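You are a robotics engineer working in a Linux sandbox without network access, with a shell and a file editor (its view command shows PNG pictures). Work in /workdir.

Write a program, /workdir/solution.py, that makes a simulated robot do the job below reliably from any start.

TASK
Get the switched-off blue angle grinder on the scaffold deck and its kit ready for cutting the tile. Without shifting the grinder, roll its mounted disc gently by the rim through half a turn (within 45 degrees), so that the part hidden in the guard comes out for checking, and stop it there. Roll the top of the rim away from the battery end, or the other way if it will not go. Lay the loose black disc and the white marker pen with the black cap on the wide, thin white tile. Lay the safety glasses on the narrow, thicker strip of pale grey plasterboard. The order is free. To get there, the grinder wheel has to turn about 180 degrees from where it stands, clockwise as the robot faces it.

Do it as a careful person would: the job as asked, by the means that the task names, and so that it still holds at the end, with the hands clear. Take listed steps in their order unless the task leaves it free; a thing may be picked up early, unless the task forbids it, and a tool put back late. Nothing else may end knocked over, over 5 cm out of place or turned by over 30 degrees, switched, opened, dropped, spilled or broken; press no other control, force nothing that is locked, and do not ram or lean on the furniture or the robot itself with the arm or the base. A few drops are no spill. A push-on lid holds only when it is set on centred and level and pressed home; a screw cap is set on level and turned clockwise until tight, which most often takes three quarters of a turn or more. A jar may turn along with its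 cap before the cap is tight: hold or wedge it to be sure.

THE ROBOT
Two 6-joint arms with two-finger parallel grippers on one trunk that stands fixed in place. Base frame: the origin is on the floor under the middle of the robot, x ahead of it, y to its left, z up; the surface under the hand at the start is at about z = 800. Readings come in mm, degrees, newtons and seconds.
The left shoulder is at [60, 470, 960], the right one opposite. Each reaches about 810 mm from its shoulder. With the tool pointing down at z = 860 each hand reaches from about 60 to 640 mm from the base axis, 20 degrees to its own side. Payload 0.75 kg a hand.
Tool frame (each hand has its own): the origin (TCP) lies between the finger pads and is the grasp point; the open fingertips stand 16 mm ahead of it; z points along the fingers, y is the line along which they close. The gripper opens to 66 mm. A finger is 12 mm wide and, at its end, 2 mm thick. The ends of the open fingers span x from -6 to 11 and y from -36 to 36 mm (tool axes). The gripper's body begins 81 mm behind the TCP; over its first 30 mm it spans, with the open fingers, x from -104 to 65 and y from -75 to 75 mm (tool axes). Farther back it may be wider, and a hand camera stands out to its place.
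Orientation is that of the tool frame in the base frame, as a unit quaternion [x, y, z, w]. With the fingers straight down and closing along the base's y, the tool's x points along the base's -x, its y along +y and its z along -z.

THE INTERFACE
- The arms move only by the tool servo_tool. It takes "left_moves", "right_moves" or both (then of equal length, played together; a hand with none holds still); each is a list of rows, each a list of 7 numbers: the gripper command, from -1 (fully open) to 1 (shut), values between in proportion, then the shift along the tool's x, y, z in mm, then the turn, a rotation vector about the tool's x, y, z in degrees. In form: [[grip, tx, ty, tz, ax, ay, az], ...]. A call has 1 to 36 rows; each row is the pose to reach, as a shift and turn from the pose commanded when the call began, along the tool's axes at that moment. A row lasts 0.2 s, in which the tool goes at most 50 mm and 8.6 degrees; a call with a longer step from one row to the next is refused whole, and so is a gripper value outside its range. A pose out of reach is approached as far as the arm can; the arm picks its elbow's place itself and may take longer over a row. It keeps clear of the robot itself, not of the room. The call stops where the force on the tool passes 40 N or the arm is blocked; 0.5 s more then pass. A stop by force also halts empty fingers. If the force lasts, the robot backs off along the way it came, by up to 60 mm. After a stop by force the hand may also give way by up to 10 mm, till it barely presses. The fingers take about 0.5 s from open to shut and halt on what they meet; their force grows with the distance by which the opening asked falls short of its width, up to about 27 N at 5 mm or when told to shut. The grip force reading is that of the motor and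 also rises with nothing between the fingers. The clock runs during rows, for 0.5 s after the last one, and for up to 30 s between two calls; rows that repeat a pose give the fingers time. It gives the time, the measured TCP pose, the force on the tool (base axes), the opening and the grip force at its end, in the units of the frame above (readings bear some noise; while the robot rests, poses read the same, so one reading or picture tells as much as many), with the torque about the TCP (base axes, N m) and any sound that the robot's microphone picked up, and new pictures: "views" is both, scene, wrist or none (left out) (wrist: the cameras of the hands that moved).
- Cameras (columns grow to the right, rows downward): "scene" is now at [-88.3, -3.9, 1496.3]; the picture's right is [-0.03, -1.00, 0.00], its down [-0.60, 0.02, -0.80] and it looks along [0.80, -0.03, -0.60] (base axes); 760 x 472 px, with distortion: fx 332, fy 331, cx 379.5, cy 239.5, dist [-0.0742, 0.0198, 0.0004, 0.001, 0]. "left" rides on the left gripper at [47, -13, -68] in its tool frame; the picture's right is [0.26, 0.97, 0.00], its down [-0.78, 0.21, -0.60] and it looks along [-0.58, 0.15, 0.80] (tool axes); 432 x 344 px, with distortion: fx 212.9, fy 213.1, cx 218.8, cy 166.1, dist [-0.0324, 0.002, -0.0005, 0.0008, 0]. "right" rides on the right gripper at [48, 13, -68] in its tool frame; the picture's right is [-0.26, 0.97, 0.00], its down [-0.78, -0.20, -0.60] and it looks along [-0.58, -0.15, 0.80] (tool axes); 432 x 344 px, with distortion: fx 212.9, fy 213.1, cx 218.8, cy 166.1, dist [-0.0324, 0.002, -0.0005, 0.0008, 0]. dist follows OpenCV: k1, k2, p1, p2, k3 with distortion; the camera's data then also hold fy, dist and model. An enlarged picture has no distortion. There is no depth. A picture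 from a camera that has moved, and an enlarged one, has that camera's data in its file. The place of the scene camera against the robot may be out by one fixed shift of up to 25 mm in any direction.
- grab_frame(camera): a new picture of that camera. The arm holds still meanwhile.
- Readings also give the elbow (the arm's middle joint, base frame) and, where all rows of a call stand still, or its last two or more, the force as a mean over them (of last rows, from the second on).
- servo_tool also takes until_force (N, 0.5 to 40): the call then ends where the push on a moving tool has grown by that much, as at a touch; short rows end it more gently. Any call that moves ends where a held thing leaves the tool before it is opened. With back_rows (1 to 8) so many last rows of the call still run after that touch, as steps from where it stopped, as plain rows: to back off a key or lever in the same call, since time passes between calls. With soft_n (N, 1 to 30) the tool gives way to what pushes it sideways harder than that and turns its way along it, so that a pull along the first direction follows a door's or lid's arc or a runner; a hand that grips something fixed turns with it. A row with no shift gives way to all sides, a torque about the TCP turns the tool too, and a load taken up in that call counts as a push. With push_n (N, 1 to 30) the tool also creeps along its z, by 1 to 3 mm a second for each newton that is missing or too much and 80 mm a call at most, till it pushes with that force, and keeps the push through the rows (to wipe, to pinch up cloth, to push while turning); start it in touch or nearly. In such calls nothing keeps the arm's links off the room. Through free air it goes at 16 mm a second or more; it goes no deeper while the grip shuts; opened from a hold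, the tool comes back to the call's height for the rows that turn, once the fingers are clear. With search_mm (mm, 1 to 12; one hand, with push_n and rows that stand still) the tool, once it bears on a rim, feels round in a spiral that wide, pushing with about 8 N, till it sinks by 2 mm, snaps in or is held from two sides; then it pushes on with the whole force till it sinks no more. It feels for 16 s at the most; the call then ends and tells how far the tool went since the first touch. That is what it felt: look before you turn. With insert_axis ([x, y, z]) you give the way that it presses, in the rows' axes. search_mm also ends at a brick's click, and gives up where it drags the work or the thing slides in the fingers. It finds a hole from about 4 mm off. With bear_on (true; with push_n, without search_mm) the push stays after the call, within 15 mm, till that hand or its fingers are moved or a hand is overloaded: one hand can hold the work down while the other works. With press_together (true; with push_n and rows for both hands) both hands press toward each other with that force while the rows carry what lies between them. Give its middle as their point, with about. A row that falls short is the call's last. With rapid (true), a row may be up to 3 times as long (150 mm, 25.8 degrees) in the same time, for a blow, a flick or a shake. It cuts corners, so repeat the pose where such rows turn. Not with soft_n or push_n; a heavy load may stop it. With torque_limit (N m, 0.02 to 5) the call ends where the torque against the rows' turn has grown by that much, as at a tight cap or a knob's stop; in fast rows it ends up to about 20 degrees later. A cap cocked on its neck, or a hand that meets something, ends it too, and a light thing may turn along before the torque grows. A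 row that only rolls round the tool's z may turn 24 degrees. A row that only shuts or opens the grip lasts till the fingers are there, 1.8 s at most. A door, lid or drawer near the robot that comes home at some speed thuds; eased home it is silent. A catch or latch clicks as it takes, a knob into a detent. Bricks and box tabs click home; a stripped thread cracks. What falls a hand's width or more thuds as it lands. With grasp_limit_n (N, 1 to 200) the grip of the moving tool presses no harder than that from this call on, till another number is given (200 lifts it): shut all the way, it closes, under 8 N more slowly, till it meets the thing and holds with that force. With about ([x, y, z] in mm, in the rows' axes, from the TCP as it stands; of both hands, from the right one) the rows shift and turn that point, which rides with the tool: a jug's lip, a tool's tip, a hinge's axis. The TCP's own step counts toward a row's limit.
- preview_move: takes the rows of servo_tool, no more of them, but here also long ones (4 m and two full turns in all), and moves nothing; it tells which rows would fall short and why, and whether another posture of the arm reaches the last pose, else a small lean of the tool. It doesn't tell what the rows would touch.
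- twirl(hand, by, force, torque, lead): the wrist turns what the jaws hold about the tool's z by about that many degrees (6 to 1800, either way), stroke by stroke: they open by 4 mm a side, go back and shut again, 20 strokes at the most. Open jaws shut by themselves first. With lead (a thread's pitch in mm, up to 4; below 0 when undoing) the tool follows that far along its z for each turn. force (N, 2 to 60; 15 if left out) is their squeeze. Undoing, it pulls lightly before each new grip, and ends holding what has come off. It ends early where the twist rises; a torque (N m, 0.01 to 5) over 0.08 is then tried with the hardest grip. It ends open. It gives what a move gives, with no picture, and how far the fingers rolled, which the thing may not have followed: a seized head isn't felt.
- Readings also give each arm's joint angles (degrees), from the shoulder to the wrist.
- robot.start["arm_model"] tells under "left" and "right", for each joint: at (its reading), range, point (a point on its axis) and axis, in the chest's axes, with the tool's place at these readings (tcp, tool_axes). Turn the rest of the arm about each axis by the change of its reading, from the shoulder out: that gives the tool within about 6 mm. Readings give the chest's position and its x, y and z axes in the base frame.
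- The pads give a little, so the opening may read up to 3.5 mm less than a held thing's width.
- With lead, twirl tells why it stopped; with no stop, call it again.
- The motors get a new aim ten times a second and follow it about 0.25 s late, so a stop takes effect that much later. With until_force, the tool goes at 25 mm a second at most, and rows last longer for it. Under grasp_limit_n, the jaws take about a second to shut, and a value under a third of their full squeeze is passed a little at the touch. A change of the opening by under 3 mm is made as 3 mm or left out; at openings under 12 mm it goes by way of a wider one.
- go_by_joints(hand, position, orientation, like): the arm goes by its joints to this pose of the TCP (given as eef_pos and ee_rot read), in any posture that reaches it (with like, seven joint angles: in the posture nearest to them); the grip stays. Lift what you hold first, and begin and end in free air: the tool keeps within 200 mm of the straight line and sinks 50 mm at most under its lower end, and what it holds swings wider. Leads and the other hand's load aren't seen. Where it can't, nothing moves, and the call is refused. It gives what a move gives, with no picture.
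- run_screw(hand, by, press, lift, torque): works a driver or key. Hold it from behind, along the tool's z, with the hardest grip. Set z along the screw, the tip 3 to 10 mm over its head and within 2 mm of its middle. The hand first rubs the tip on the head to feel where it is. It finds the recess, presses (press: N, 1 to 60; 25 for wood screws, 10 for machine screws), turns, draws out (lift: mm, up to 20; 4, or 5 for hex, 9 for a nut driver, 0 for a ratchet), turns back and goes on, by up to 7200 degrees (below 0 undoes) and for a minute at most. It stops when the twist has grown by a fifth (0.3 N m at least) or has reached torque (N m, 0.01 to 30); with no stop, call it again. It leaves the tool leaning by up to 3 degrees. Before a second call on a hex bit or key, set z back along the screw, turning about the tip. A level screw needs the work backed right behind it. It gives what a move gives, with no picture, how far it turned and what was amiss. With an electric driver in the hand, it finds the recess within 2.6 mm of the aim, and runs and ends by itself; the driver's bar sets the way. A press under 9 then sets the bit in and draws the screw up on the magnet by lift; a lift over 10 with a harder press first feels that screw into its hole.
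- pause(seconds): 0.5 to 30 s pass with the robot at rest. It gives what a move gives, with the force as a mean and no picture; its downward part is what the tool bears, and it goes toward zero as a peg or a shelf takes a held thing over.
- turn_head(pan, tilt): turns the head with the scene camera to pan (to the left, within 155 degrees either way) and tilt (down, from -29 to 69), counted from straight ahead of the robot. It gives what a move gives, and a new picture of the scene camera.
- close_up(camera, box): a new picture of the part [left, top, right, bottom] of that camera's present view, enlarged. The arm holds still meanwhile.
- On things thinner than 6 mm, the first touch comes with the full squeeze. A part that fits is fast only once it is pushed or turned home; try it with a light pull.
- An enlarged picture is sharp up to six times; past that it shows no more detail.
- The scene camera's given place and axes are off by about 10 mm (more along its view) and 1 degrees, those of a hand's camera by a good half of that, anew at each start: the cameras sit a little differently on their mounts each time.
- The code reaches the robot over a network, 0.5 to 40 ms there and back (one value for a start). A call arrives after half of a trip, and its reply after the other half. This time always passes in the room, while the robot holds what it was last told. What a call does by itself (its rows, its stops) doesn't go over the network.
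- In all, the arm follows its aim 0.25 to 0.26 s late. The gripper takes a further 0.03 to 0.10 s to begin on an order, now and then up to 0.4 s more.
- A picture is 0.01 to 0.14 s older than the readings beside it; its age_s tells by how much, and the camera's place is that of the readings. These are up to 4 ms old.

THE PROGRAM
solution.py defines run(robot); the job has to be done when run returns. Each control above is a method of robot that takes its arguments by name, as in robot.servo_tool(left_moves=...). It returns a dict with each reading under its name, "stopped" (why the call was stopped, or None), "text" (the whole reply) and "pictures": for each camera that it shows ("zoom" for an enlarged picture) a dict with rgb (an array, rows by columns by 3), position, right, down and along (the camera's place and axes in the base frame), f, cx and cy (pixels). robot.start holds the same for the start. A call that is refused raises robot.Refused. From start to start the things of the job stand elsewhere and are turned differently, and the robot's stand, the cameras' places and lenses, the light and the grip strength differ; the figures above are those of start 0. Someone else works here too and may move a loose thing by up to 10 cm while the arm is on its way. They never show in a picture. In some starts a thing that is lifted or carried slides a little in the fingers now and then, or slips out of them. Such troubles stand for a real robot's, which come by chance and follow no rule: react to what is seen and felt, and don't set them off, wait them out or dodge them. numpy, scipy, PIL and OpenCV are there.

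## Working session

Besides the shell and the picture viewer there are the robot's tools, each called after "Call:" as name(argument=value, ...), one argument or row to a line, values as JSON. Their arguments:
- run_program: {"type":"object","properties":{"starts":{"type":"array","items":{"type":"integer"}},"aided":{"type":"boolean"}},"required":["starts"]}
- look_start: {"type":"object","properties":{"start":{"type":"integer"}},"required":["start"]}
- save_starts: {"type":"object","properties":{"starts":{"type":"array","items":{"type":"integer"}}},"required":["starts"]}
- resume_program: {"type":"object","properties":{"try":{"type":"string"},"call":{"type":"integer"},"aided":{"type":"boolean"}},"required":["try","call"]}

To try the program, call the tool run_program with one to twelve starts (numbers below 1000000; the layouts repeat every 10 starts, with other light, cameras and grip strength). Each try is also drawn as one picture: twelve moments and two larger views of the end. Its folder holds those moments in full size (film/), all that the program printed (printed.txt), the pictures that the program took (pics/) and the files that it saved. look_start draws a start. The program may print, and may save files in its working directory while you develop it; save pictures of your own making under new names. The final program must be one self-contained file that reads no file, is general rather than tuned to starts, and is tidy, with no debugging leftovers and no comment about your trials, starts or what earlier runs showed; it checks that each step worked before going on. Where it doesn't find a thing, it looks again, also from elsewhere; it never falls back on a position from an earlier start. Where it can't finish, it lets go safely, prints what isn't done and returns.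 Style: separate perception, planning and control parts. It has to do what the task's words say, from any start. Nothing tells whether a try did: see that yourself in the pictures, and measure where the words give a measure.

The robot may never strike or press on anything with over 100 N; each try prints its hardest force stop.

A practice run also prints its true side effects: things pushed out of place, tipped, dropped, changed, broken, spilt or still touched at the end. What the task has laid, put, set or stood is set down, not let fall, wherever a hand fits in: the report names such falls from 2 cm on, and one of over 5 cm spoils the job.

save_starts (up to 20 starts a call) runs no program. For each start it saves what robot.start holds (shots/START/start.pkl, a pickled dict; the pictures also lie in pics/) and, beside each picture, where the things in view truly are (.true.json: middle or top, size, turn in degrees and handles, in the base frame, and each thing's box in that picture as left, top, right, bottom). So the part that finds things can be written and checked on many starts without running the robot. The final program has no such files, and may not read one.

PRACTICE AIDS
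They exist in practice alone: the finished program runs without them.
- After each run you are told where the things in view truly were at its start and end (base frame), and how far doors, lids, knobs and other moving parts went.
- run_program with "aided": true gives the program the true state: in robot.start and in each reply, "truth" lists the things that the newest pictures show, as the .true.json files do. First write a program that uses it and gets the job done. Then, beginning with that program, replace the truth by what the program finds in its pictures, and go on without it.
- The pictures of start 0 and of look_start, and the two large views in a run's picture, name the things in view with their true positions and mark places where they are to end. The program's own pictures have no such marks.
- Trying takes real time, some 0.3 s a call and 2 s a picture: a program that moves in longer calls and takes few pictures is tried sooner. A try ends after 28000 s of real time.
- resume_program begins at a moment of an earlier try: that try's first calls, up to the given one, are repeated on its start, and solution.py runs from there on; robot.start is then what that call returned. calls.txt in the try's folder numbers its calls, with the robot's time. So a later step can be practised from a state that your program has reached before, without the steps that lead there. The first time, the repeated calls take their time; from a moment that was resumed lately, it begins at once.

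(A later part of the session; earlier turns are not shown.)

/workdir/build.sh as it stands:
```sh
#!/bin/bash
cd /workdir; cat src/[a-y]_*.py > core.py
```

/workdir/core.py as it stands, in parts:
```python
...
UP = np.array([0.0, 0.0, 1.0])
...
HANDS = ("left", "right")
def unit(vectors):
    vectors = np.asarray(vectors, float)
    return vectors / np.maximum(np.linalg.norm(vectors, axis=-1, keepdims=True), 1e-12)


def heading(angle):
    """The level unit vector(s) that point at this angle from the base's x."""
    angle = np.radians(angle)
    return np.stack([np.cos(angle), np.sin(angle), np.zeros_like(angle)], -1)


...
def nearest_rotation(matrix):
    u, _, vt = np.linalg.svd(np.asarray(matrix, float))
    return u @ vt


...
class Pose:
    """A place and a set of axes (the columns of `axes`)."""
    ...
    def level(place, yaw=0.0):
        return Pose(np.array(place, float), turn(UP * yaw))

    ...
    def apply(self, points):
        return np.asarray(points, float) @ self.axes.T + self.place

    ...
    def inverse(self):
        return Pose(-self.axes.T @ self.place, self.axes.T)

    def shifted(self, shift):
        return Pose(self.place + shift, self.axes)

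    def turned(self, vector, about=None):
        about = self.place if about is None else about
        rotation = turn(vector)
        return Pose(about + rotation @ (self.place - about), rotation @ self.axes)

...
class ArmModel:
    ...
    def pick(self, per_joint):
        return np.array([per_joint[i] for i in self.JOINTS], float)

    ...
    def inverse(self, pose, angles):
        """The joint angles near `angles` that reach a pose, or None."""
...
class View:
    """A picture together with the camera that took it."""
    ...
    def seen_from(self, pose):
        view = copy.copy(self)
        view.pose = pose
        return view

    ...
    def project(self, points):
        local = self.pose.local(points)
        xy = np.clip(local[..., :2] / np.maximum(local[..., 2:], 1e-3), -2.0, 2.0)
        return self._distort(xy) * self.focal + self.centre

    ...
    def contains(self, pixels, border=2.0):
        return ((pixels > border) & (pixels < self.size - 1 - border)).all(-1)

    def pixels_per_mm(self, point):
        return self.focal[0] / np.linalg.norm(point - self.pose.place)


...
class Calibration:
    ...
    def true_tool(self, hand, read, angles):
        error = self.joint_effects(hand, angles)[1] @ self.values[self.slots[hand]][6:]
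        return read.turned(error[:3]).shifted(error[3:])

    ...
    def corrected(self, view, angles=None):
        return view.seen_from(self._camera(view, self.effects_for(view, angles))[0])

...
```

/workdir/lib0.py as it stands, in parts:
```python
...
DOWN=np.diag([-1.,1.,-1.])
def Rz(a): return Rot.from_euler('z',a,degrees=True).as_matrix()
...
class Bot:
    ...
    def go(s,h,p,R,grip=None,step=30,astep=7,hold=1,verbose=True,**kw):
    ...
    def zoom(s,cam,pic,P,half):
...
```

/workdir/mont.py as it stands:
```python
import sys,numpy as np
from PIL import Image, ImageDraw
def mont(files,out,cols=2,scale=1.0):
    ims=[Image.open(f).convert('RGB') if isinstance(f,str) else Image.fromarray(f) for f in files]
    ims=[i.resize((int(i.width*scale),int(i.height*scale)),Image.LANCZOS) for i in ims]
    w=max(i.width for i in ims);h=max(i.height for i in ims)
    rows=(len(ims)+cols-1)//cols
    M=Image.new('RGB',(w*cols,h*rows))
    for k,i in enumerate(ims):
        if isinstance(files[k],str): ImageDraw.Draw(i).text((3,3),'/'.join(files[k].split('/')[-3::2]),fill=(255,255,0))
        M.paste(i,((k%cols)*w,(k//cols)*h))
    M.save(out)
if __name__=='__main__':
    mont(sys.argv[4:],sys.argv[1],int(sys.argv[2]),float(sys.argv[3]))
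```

View /workdir/tmp/a.png

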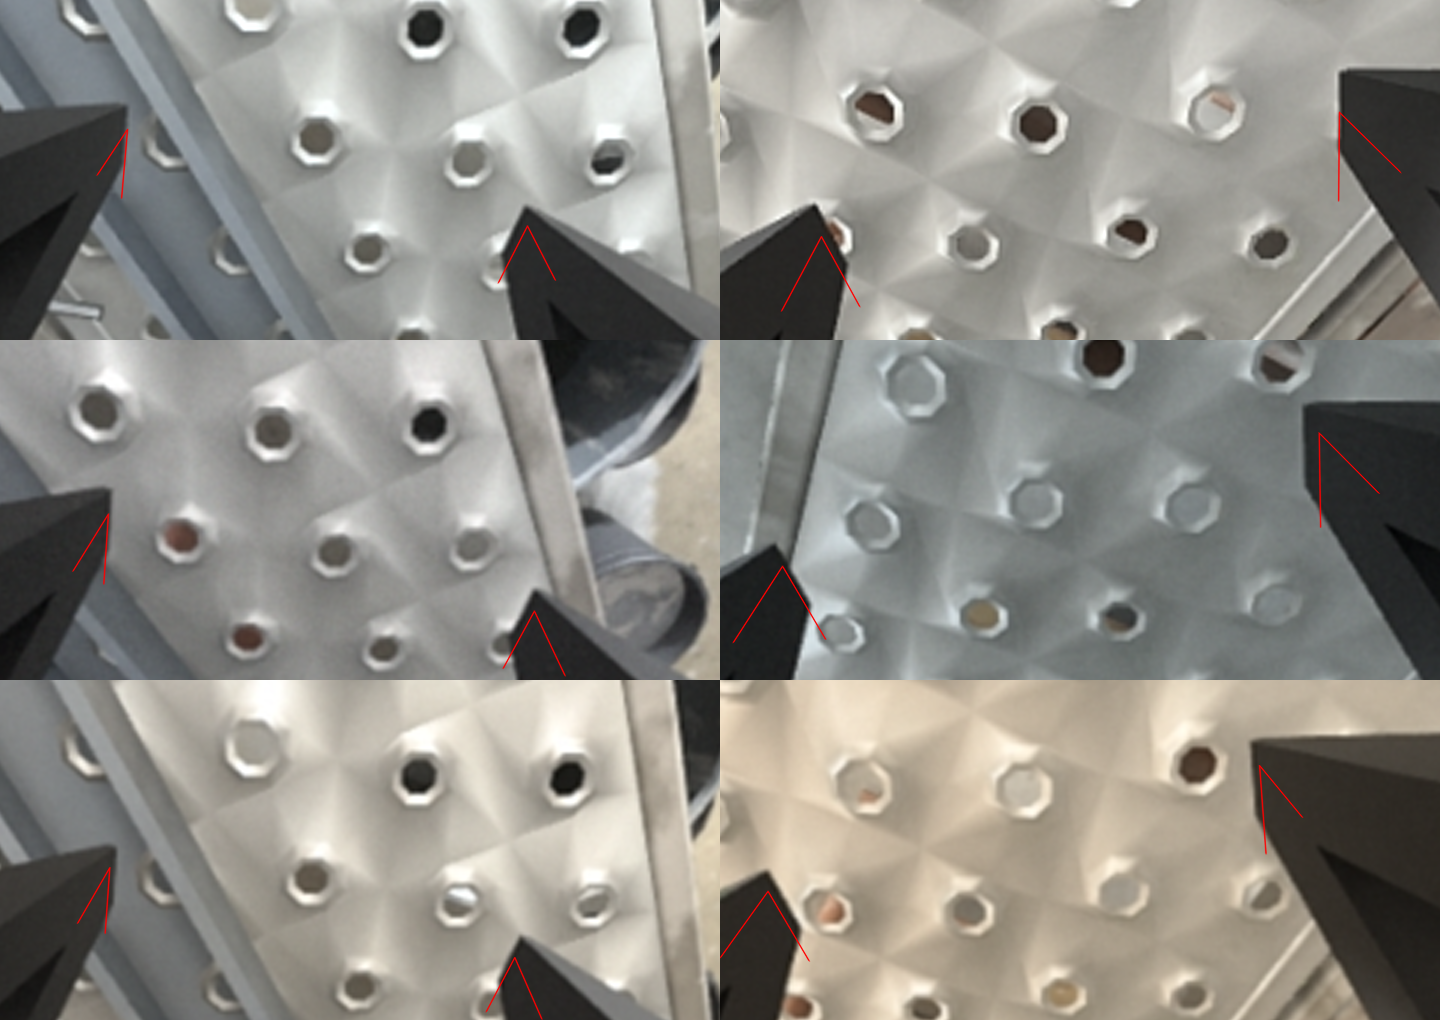

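```bash
cd /workdir; python3 -c "
import pickle,cv2
from mont import mont
L=pickle.load(open('runs/005_start1/log.pkl','rb'))
ims=[]
for h in ('left','right'):
  for g in ('grip-1','grip0','grip1'):
    e=[e for e in L['log'] if e.get('hand')==h and e['tag']==g][0]; print(h,g,e['read'][h+'_gripper_width'],e['read'][h+'_gripper_force'])
    ims.append(e['pic']['rgb'])
mont(ims,'tmp/a.png',3,1.2)
"; grep -E "^(left|right) t" runs/005_start1/printed.txt
```

```text
left grip-1 66.0 0.2
left grip0 33.0 0.1
left grip1 0.0 25.4
right grip-1 65.8 0.1
right grip0 33.0 0.0
right grip1 0.0 26.2
right t 66.5 cmd [ 400. -500.  950.] err [ 0.7  0.6 -6.2] rot [ 0.9  0.8 -0.2] F [13.0, -2.6, 0.2] w 50.0 None
right t 68.1 cmd [ 400. -500.  950.] err [ 0.   0.9 -5.9] rot [ 1.   1.1 -0.2] F [2.0, 0.0, -5.4] w 33.0 None
right t 69.8 cmd [ 400. -500.  950.] err [ 0.4  1.1 -5.9] rot [ 0.9  0.9 -0.2] F [10.8, -1.3, -1.0] w 17.0 None
right t 71.6 cmd [ 400. -500.  950.] err [ 0.7  1.3 -5.9] rot [1.1 0.7 0.3] F [11.7, 0.1, 0.2] w 0.0 None
right t 74.4 cmd [ 400. -500.  950.] err [ 0.7  1.3 -5.9] rot [1.1 0.7 0.3] F [0.2, 0.6, -0.5] w 65.8 None
left t 134.7 cmd [400. 500. 950.] err [-0.4 -1.5 -6.6] rot [-1.2  1.  -0.2] F [13.4, 1.4, 1.4] w 50.0 None
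left t 136.5 cmd [400. 500. 950.] err [-0.6 -1.1 -6.6] rot [-1.3  0.9 -0.2] F [3.3, -0.9, -4.8] w 33.0 None
left t 138.2 cmd [400. 500. 950.] err [-0.6 -1.2 -6.3] rot [-1.3  0.8  0.1] F [1.9, 0.6, -4.2] w 17.0 None
left t 140.2 cmd [400. 500. 950.] err [-0.5 -1.3 -6. ] rot [-1.3  0.8  0.1] F [2.8, -0.5, -4.0] w 0.0 None
left t 142.1 cmd [400. 500. 950.] err [-0.6 -1.3 -5.8] rot [-1.3  0.8  0.1] F [7.4, -0.1, -4.3] w 66.0 None
```

View /workdir/tmp/a.png

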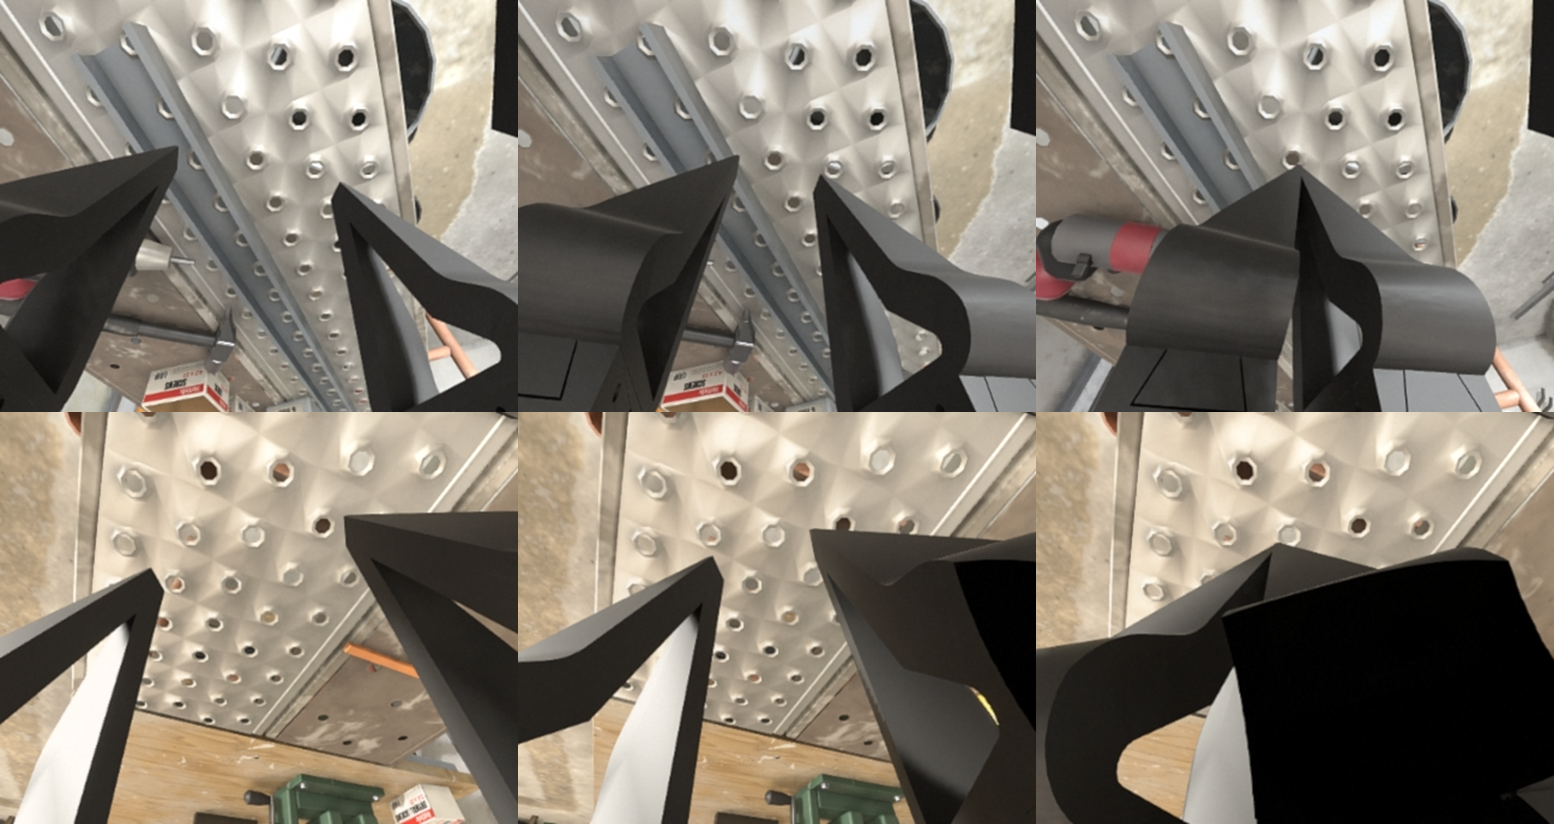

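```bash
cd /workdir; cat > t6.py <<'E'
from core import *
import pickle,sys,time
from mont import mont
np.set_printoptions(suppress=True,precision=2,linewidth=170)
ims=[]; cams=[]
for run in ('runs/005_start4','runs/005_start0','runs/005_start1'):
    L=pickle.load(open(run+'/log.pkl','rb')); res=pickle.load(open(run+'/cal.pkl','rb'))
    for h in HANDS:
        C=res[h]
        E=[e for e in L['log'] if e.get('hand')==h and not e['tag'].startswith('grip')]
        med=np.median([e['pic']['rgb'] for e in E[:8]],0).astype(np.uint8)
        rel=[]
        for e in E:
            q=C.models[h].pick(e['read'][h+'_joint angles'])
            v=C.corrected(View(e['pic'],h),q)
            tool=C.true_tool(h,Pose(np.array(e['read'][h+'_eef_pos']),Rotation.from_quat(e['read'][h+'_ee_rot']).as_matrix()),q)
            rel.append(tool.inverse()@v.pose)
        P=Pose(np.mean([r.place for r in rel],0),nearest_rotation(np.mean([r.axes for r in rel],0)))
        print(h,P.place,np.std([r.place for r in rel],0))
        v=v.seen_from(P); v.rgb=med; cams.append(v)
        ims.append(med[40:260,80:380])
pickle.dump(cams,open('tmp/fingers.pkl','wb'))
mont(ims,'tmp/a.png',3,1.5)
E
python3 t6.py
cat lib0.py > solution.py; cat >> solution.py <<'E'
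def orient(yaw,lean=0,to=0):
    return Rot.from_rotvec(Rz(to)@[0,-lean,0],degrees=True).as_matrix()@Rz(yaw)@DOWN
def run(robot):
    b=Bot(robot)
    T={t['name']:t for t in robot.start['truth']}
    log=[]
    def snap(h,tag,P=None):
        r=robot.grab_frame(camera=h)
        e=dict(tag=tag,hand=h,pic=r['pictures'][h],read={k:v for k,v in b.last.items() if k not in('pictures','text','truth')},cmd=b.cmd[h])
        if P is not None: e['zoom']=b.zoom(h,e['pic'],P,120)['pictures']['zoom']
        log.append(e)
    b.go('left',[300,520,1080],DOWN,verbose=False)
    b.go('right',[300,-560,1080],DOWN,verbose=False)
    r=robot.turn_head(pan=0,tilt=48)
    pic=r['pictures']['scene']; log.append(dict(tag='scene',pic=pic))
    for y in (-400,-130,130,400):
        r=b.zoom('scene',pic,[520,y,800],110); log.append(dict(tag='zoom',pic=r['pictures']['zoom']))
    for n in ['grinder wheel','grinding disc','marker pen','safety glasses']:
        r=b.zoom('scene',pic,T[n]['centre'],63); log.append(dict(tag=n,pic=r['pictures']['zoom']))
    for h,sg in (('right',-1),('left',1)):
        P=[([430,330,980],0,0,0),([430,250,980],0,0,0),([430,200,960],-30,0,0),([430,150,950],-60,0,0),([400,150,930],-100,0,0),([400,150,930],-150,0,0),
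           ([400,200,930],-90,20,-90),([400,200,930],-40,20,90),([450,150,940],-30,20,-30),([500,120,940],-30,35,-30),([420,180,940],-30,15,150),([420,180,940],20,0,0),([400,220,940],70,0,0)]
        for p,yaw,lean,to in P:
            p=np.array(p)*[1,sg,1]
            if h=='right' and p[1]<-90: p[2]=max(p[2],950)
            b.go(h,p,orient(yaw*sg,lean,to*sg),hold=2,verbose=False); snap(h,'%d,%d,%d'%(yaw,lean,to))
        c=np.array(T['grinder wheel' if h=='right' else 'safety glasses']['centre'])
        for yaw in ((-100,-60,-23,20,67,110,157) if h=='right' else (110,70,20,-20,-70,-120,-170)):
            d=Rz(yaw)@[-45,0,0]
            b.go(h,c+d+[0,0,95 if h=='right' else 60],orient(yaw),hold=2,verbose=False); snap(h,'obj',c+[0,0,15])
        if h=='left':
            for yaw in (-90,0):
                b.go(h,[300,100,1150],orient(yaw,40,-50),hold=2,verbose=False,grip=0.3)
                r=b.zoom('scene',pic,np.array([300,100,1170]),90); log.append(dict(tag='finger',pic=r['pictures']['zoom'],read={k:v for k,v in b.last.items() if k not in('pictures','text','truth')}))
        b.go(h,[300,sg*540,1080],DOWN,verbose=False)
    pickle.dump(dict(log=log,T=T,model=robot.start['arm_model']),open('log.pkl','wb'))
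E
```

```text
left [ 48.07 -13.09 -76.76] [0.21 0.33 0.23]
right [ 39.46   6.91 -56.07] [0.73 0.61 0.2 ]
left [ 51.97 -13.43 -67.53] [0.19 0.27 0.17]
right [ 37.8   10.94 -54.22] [0.49 0.61 0.19]
left [ 55.81 -13.77 -71.3 ] [0.27 0.27 0.19]
right [ 37.66  14.68 -60.8 ] [0.56 0.7  0.29]
```

Call:
run_program(
  starts=[4],
  aided=true,
)

```text
start 4: the program ran to its end; ended at 116 s after 111 calls; force stops 0; side effects: none; picture: runs/006_start4/film.png
truly, at the start (base frame, mm): grinder wheel middle [435.0, -248.0, 851.0], turned to -0.0 degrees (shut 0.0, open 360.0); grinding disc middle [522.0, -377.0, 803.0], turned 30.0 degrees; wall tile middle [384.0, 0.0, 803.0], turned -2.0 degrees; marker pen middle [636.0, -109.0, 809.0], turned -162.0 degrees; safety glasses middle [371.0, 262.0, 813.0], turned 99.0 degrees; plasterboard strip middle [623.0, 78.0, 810.0], turned -122.0 degrees; angle grinder switch middle [344.0, -348.0, 877.0], turned to -0.0 degrees (shut 0.0, open 60.0); angle grinder middle [346.0, -367.0, 836.0], turned 67.0 degrees; steel square middle [610.0, -14.0, 802.0], turned -22.0 degrees; battery pack middle [286.0, -473.0, 845.0], turned 67.0 degrees; pack A catch middle [266.0, -522.0, 844.0], turned to -0.0 degrees (shut 0.0, open 28.0); tape measure middle [655.0, -404.0, 818.0], turned -40.0 degrees
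truly, at the end (base frame, mm): grinder wheel middle [435.0, -248.0, 851.0], turned to -0.0 degrees (shut 0.0, open 360.0); grinding disc middle [522.0, -377.0, 803.0], turned 30.0 degrees; wall tile middle [384.0, 0.0, 803.0], turned -2.0 degrees; marker pen middle [636.0, -109.0, 809.0], turned -162.0 degrees; safety glasses middle [371.0, 262.0, 813.0], turned 99.0 degrees; plasterboard strip middle [623.0, 78.0, 810.0], turned -122.0 degrees; pack A catch middle [266.0, -522.0, 844.0], turned to -0.0 degrees (shut 0.0, open 28.0); battery pack middle [286.0, -473.0, 845.0], turned 67.0 degrees; angle grinder switch middle [344.0, -348.0, 877.0], turned to -0.0 degrees (shut 0.0, open 60.0); angle grinder middle [346.0, -367.0, 836.0], turned 67.0 degrees; cordless screwdriver chuck middle [546.0, 528.0, 824.0], turned to -0.0 degrees (shut 0.0, open 360.0); long stud offcut middle [464.0, 713.0, 815.0], turned -89.0 degrees; screwdriver direction switch middle [618.0, 481.0, 855.0], turned to -0.0 degrees (shut 0.0, open 60.0); cordless screwdriver middle [644.0, 493.0, 824.0], turned 144.0 degrees; carpenter pencil middle [630.0, -650.0, 803.0], turned 0.0 degrees; hammer middle [665.0, 610.0, 815.0], turned 138.0 degrees
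truly, parts that move: grinder wheel turns from 0 (shut) to 360 (open) degrees: -0 at the start, -0 to -0 on the way, -0 at the end; angle grinder switch turns from 0 (shut) to 60 (open) degrees: -0 at the start, -0 to -0 on the way, -0 at the end; pack A catch turns from 0 (shut) to 28 (open) degrees: -0 at the start, -0 to -0 on the way, -0 at the end; cordless screwdriver chuck turns from 0 (shut) to 360 (open) degrees: -0 at the start, -0 to -0 on the way, -0 at the end; screwdriver direction switch turns from 0 (shut) to 60 (open) degrees: -0 at the start, -0 to -0 on the way, -0 at the end; cordless screwdriver run button slides from 0 (shut) to 4 (open) mm: -0 at the start, -0 to -0 on the way, -0 at the end
```

```bash
cd /workdir; python3 -c "
import pickle,cv2
from mont import mont
L=pickle.load(open('runs/006_start4/log.pkl','rb'))
mont([e['pic']['rgb'] for e in L['log'] if e['tag']=='finger'],'tmp/b.png',2,1)
mont([e['zoom']['rgb'] for e in L['log'] if e['tag']=='obj'],'tmp/c.png',4,1)
"
```

```text
(no output)
```

View /workdir/tmp/a.png

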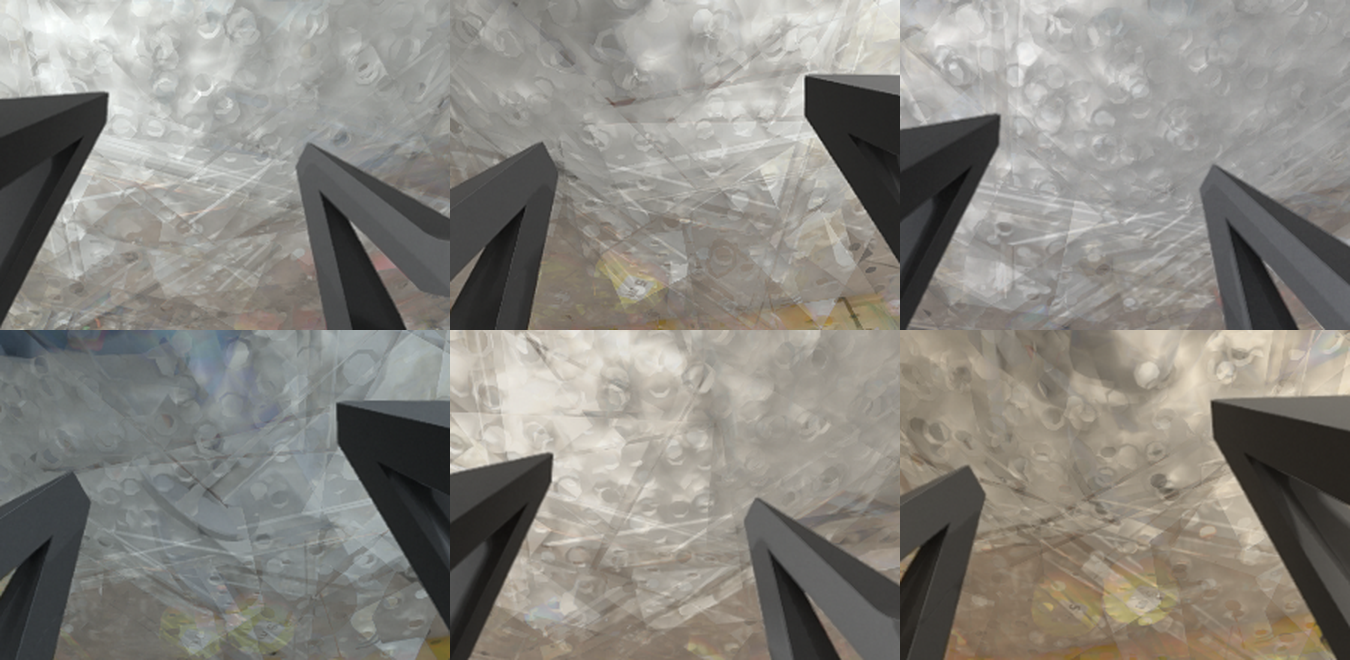

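View /workdir/tmp/b.png

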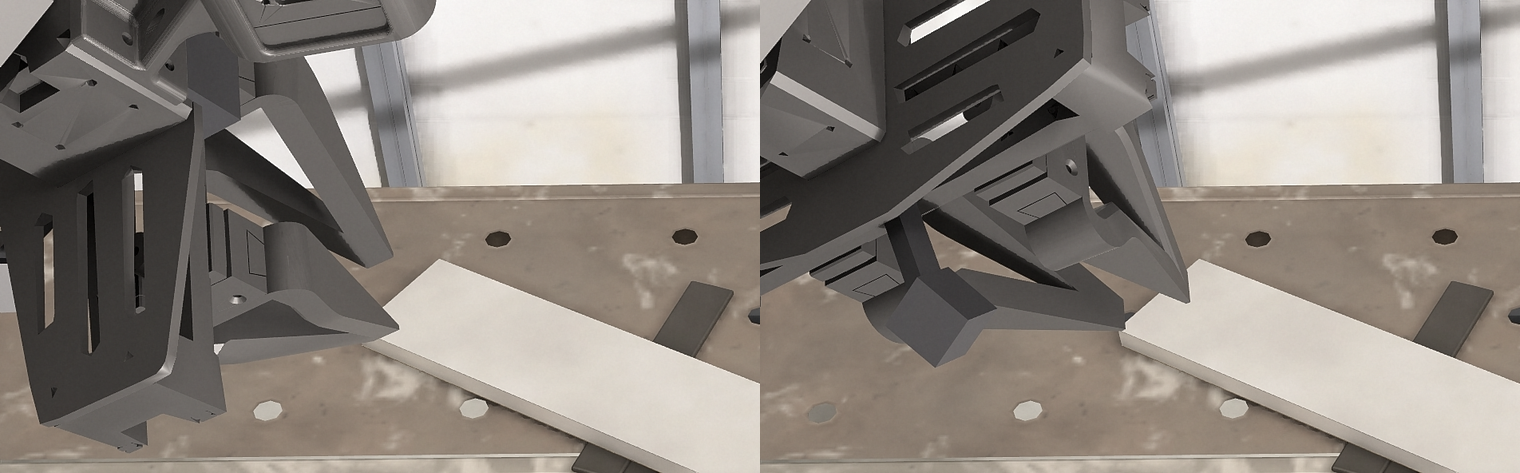

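View /workdir/tmp/c.png

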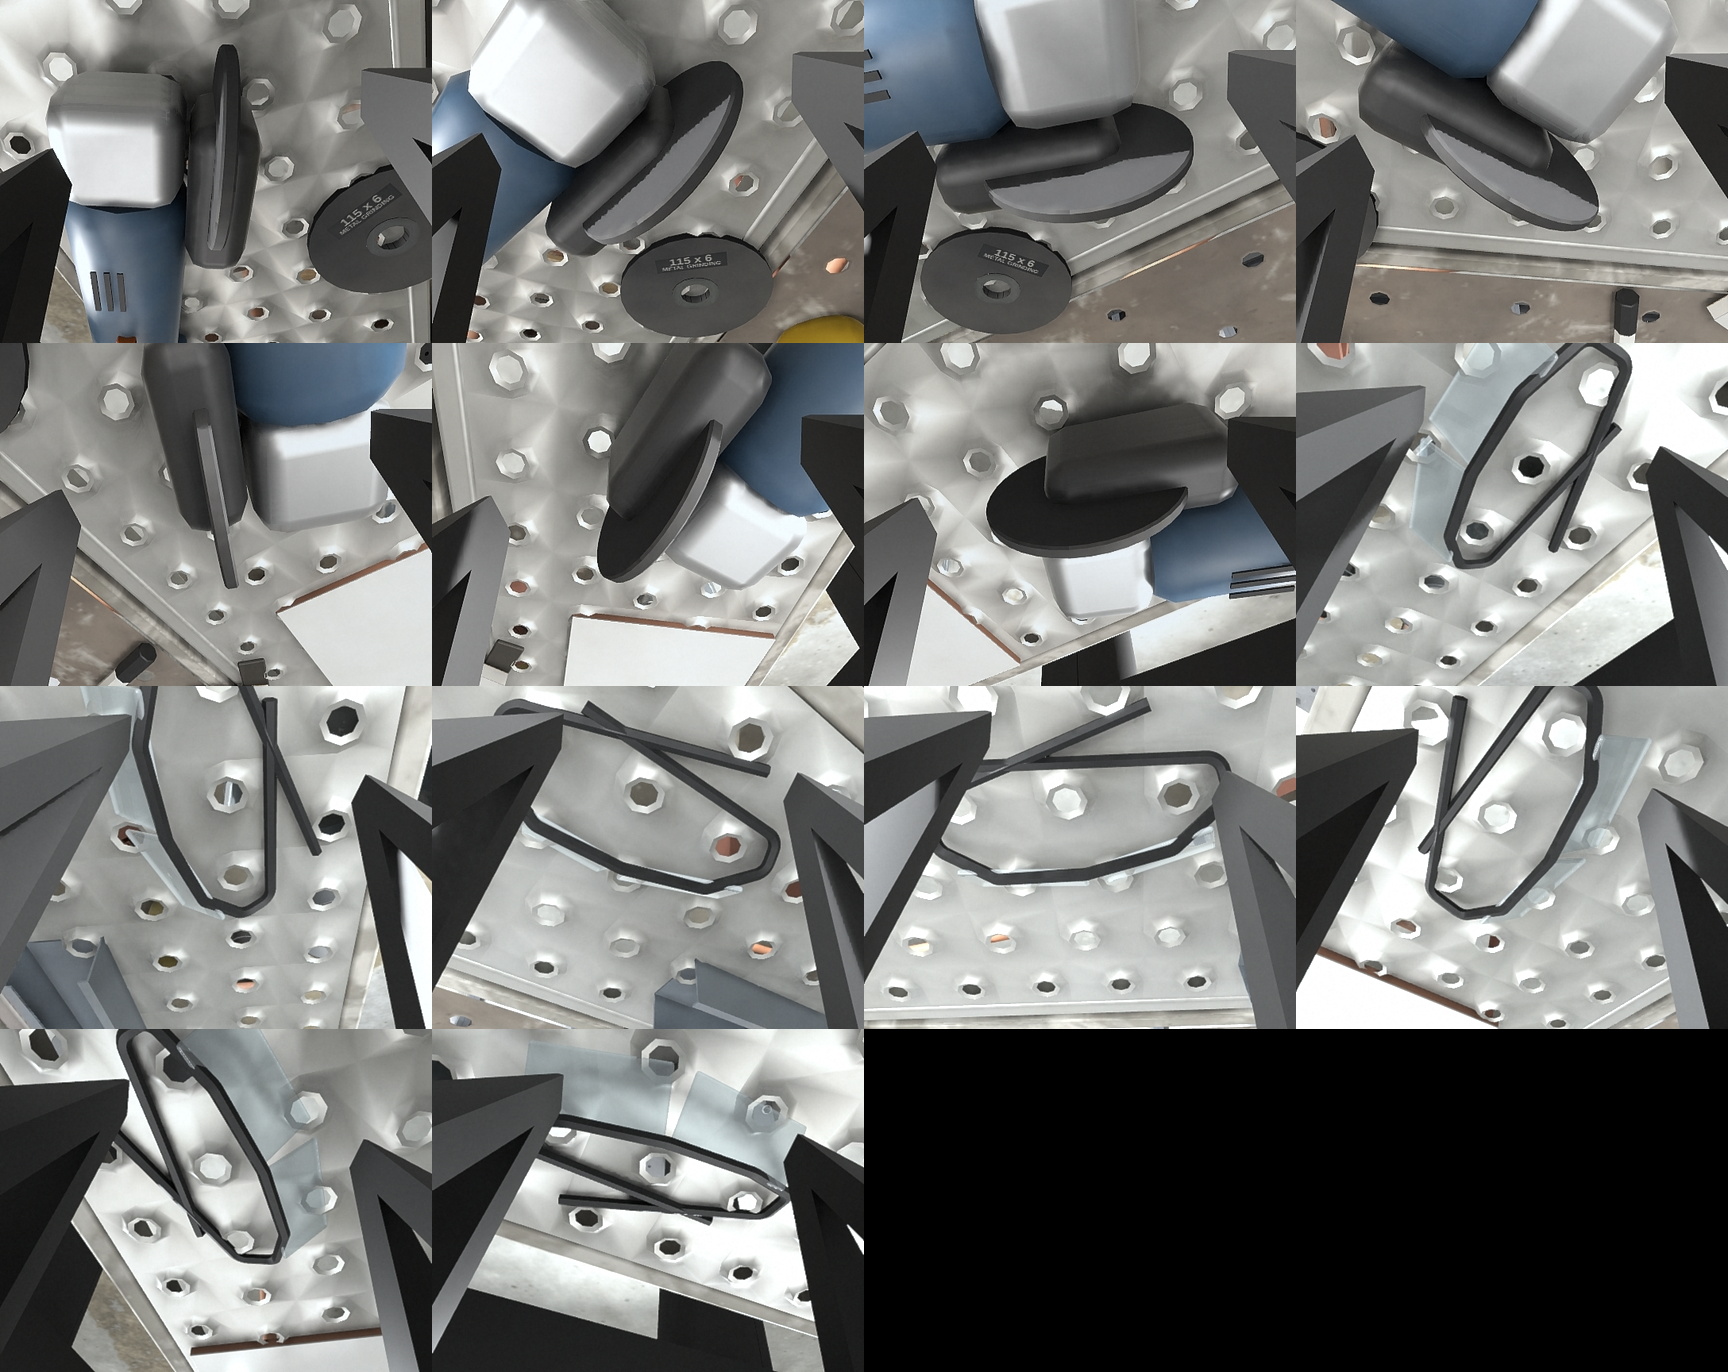

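```bash
cd /workdir; cat > src/c_fit.py <<'E'
# =============================================================================
# Perception: fitting a shape to the edges in pictures
# =============================================================================

DARK, BRIGHT, EITHER, WIRE = "dark", "bright", "either", "wire"


@dataclass
class Part:
    """A convex piece given by its corners, or a wire or open border given by its bends.

    `look` tells how it stands out from what lies around it; a piece without a
    look is not fitted, and only hides edges of the others.
    """
    points: np.ndarray
    look: str = None
    border: bool = False
    width: float = 0.0


def box_corners(xs, ys, zs):
    return np.array([[x, y, z] for x in xs for y in ys for z in zs], float)


def prism_corners(radius, ends, axis, sides=32):
    """The corners of a many-sided prism whose ends lie along one of the three axes."""
    ring = radius * heading(np.arange(sides) * 360.0 / sides)
    return np.roll(np.concatenate([ring + UP * end for end in ends]), axis + 1, axis=1)


def outline(part, pose, view, spacing):
    """Points along a part's outline in a view (own frame), with the picture's normals there."""
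    corners = part.points
    if not part.border and part.look != WIRE:
        hull = cv2.convexHull(view.project(pose.apply(corners)).astype(np.float32), returnPoints=False)
        corners = corners[np.r_[hull[:, 0], hull[0]]]
    points, ahead = [], []
    for a, b in zip(corners[:-1], corners[1:]):
        count = int(round(np.linalg.norm(b - a) / spacing))
        points += [a + (b - a) * (k + 0.5) / count for k in range(count)]
        ahead += [unit(b - a)] * count
    points, ahead = np.reshape(points, (-1, 3)), np.reshape(ahead, (-1, 3))
    along = unit(view.project(pose.apply(points + ahead)) - view.project(pose.apply(points)))
    return points, along[:, ::-1] * [1, -1]


def covered(pixels, corners, view, margin):
    """Which pixels fall on the convex piece with these corners."""
    hull = cv2.convexHull(view.project(corners).astype(np.float32))
    return np.array([cv2.pointPolygonTest(hull, (float(u), float(v)), True) > -margin for u, v in pixels], bool)


def shades_along(view, pixels, normals, offsets):
    """The log brightness on lines across an outline."""
    if not hasattr(view, "shade"):
        view.shade = np.log(cv2.GaussianBlur(view.rgb.astype(np.float32).mean(-1), (0, 0), 0.6) + 10.0)
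    lines = pixels[:, None] + offsets[:, None] * normals[:, None]
    beside = normals[:, None, ::-1] * [1, -1]
    return np.mean([cv2.remap(view.shade, (lines + k * beside).astype(np.float32), None, cv2.INTER_LINEAR,
                              borderMode=cv2.BORDER_REPLICATE) for k in (-1, 0, 1)], 0)


def trace(view, part, pixels, normals, scale, reach):
    """How far along its normal each outline point's edge lies (px), and how strong it is."""
    offsets = np.linspace(-1, 1, 2 * int(3 * reach) + 3) * reach
    if part.look == WIRE:
        half = 0.5 * part.width * scale
        sides = [shades_along(view, pixels, normals, offsets + k * (half + 1.5)) for k in (-1, 1)]
        core = np.mean([shades_along(view, pixels, normals, offsets + k * half) for k in (-0.7, 0, 0.7)], 0)
        strength = 0.5 * (np.minimum(*sides) + np.mean(sides, 0)) - core
    else:
        step = (shades_along(view, pixels, normals, offsets + 1.0)
                - shades_along(view, pixels, normals, offsets - 1.0))
        strength = {DARK: step, BRIGHT: -step, EITHER: np.abs(step)}[part.look]
    best = np.argmax(strength * (1 - 0.4 * (offsets / reach) ** 2), 1)
    return offsets[best], strength[np.arange(len(best)), best]


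@dataclass
class Fit:
    """A fitted pose, and the share of the visible outline that the pictures bear out."""
    pose: Pose
    support: float
    count: int


def find_edges(parts, pose, view, reach, spacing):
    """For each visible outline point: its place on the shape, its edge pixel, normal and weight."""
    scale = view.pixels_per_mm(pose.place)
    screens = [pose.apply(p.points) for p in parts if p.look is None] + list(getattr(view, "screens", ()))
    found = []
    for part in (p for p in parts if p.look):
        points, normals = outline(part, pose, view, spacing)
        pixels = view.project(pose.apply(points))
        keep = view.contains(pixels, 4.0)
        for screen in screens:
            keep &= ~covered(pixels, screen, view, 1.5 * scale)
        if keep.any():
            offsets, strength = trace(view, part, pixels[keep], normals[keep], scale, max(reach * scale, 2.0))
            least = {DARK: 0.12, WIRE: 0.3}.get(part.look, 0.025)
            found.append(np.c_[points[keep], pixels[keep] + offsets[:, None] * normals[keep], normals[keep],
                               (strength > least) / scale])
    return np.concatenate(found) if found else np.zeros((0, 8))


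def fit_shape(parts, guess, views, freedom, reaches=(6.0, 3.0, 1.5), spacing=4.0):
    """Move a shape from a guess till its outline lies on the edges in these views.

    `freedom` is how far each of three turns and three shifts may plausibly go.
    """
    def moved(change):
        change = change * freedom
        return guess.turned(change[:3]).shifted(change[3:])

    def misses(change):
        pose = moved(change)
        return np.concatenate([((view.project(pose.apply(e[:, :3])) - e[:, 3:5]) * e[:, 5:7]).sum(1) * e[:, 7]
                               for view, e in zip(views, edges)])

    change = np.zeros(6)
    for reach in reaches:
        edges = [find_edges(parts, moved(change), view, reach, spacing) for view in views]
        seen = np.concatenate(edges)[:, 7] > 0
        if seen.sum() < 8:
            return Fit(guess, 0.0, 0)
        tolerance = max(0.2 * reach, 0.4)
        change = least_squares(lambda c: np.r_[np.arcsinh(misses(c) / tolerance), 0.7 * c], change,
                               loss="soft_l1", max_nfev=12).x
    return Fit(moved(change), float(np.mean(seen & (np.abs(misses(change)) < 1.2))), len(seen))


E
./build.sh; cat > t7.py <<'E'
from core import *
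import pickle
from mont import mont
np.set_printoptions(suppress=True,precision=2,linewidth=170)
cams=pickle.load(open('tmp/fingers.pkl','rb'))
def parts(X):
    X=X.reshape(4,3)
    return [Part(X,DARK,True),Part((X*[1,-1,1])[::-1],DARK,True)]
X=np.array([[22,45,-8],[9,34,16],[-1,33,16],[-12,33,-12]],float).ravel()
I=Pose.level([0,0,0])
def draw(X,dx):
    ims=[]
    for v,d in zip(cams,dx):
        im=cv2.resize(v.rgb,None,fx=2,fy=2,interpolation=cv2.INTER_CUBIC)
        for p in parts(X): cv2.polylines(im,[np.int32((v.project(p.points+d)+0.5)*2*16)],False,(255,0,0),1,cv2.LINE_AA,4)
        ims.append(im[120:440,200:720])
    mont(ims,'tmp/a.png',3)
dx=np.zeros((6,3))
for reach in (12,8,5,3,2,2):
    obs=[]
    for k,v in enumerate(cams):
        for sg in (1,-1):
            Y=X.reshape(4,3)*[1,sg,1]+dx[k]
            for i in range(3):
                t=np.linspace(0.2,0.8,6)[:,None] if i==1 else np.linspace(0.1,0.9,12)[:,None]
                P=Y[i]*(1-t)+Y[i+1]*t; px=v.project(P); al=unit(v.project(Y[i+1])-v.project(Y[i])); n=np.tile(al[::-1]*[1,-1]*-sg,(len(t),1))
                o,s=trace(v,Part(None,DARK),px,n,1,reach)
                obs.append((k,sg,i,t,px+o[:,None]*n,n,s>0.2))
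    def f(z):
        Xx=z[:12].reshape(4,3); d=z[12:].reshape(6,3); r=[]
        for k,sg,i,t,px,n,ok in obs:
            Y=Xx*[1,sg,1]+d[k]; r.append(((cams[k].project(Y[i]*(1-t)+Y[i+1]*t)-px)*n).sum(1)*ok)
        return np.r_[np.concatenate(r),d.ravel()*0.7,(Xx[[0,3],2]-[-8,-12])*10,(Xx[3,1]-Xx[2,1])*0.3]
    s=least_squares(f,np.r_[X,dx.ravel()],loss='soft_l1',f_scale=0.5); X=s.x[:12]; dx=s.x[12:].reshape(6,3)
    print(reach,np.mean([o[-1].mean() for o in obs]),np.median(abs(s.fun)))
print(X.reshape(4,3)); print(dx); draw(X,dx)
E
python3 t7.py
```

```text
12 0.8773148148148148 0.18112648664249925
8 1.0 0.3271326314500792
5 1.0 0.20304564320636298
3 1.0 0.17083724805965805
2 0.9976851851851851 0.14350009104873293
2 0.9976851851851851 0.19721375734649957
[[ 14.17  45.69  -8.  ]
 [  8.97  33.18  18.63]
 [ -1.18  33.09  18.3 ]
 [-12.14  36.12 -12.  ]]
[[-0.67 -0.43  0.57]
 [-0.11  1.16 -0.53]
 [-0.03 -0.21 -0.19]
 [ 0.28  0.    0.17]
 [ 0.19  0.5  -0.53]
 [ 0.19  0.13  0.53]]
```

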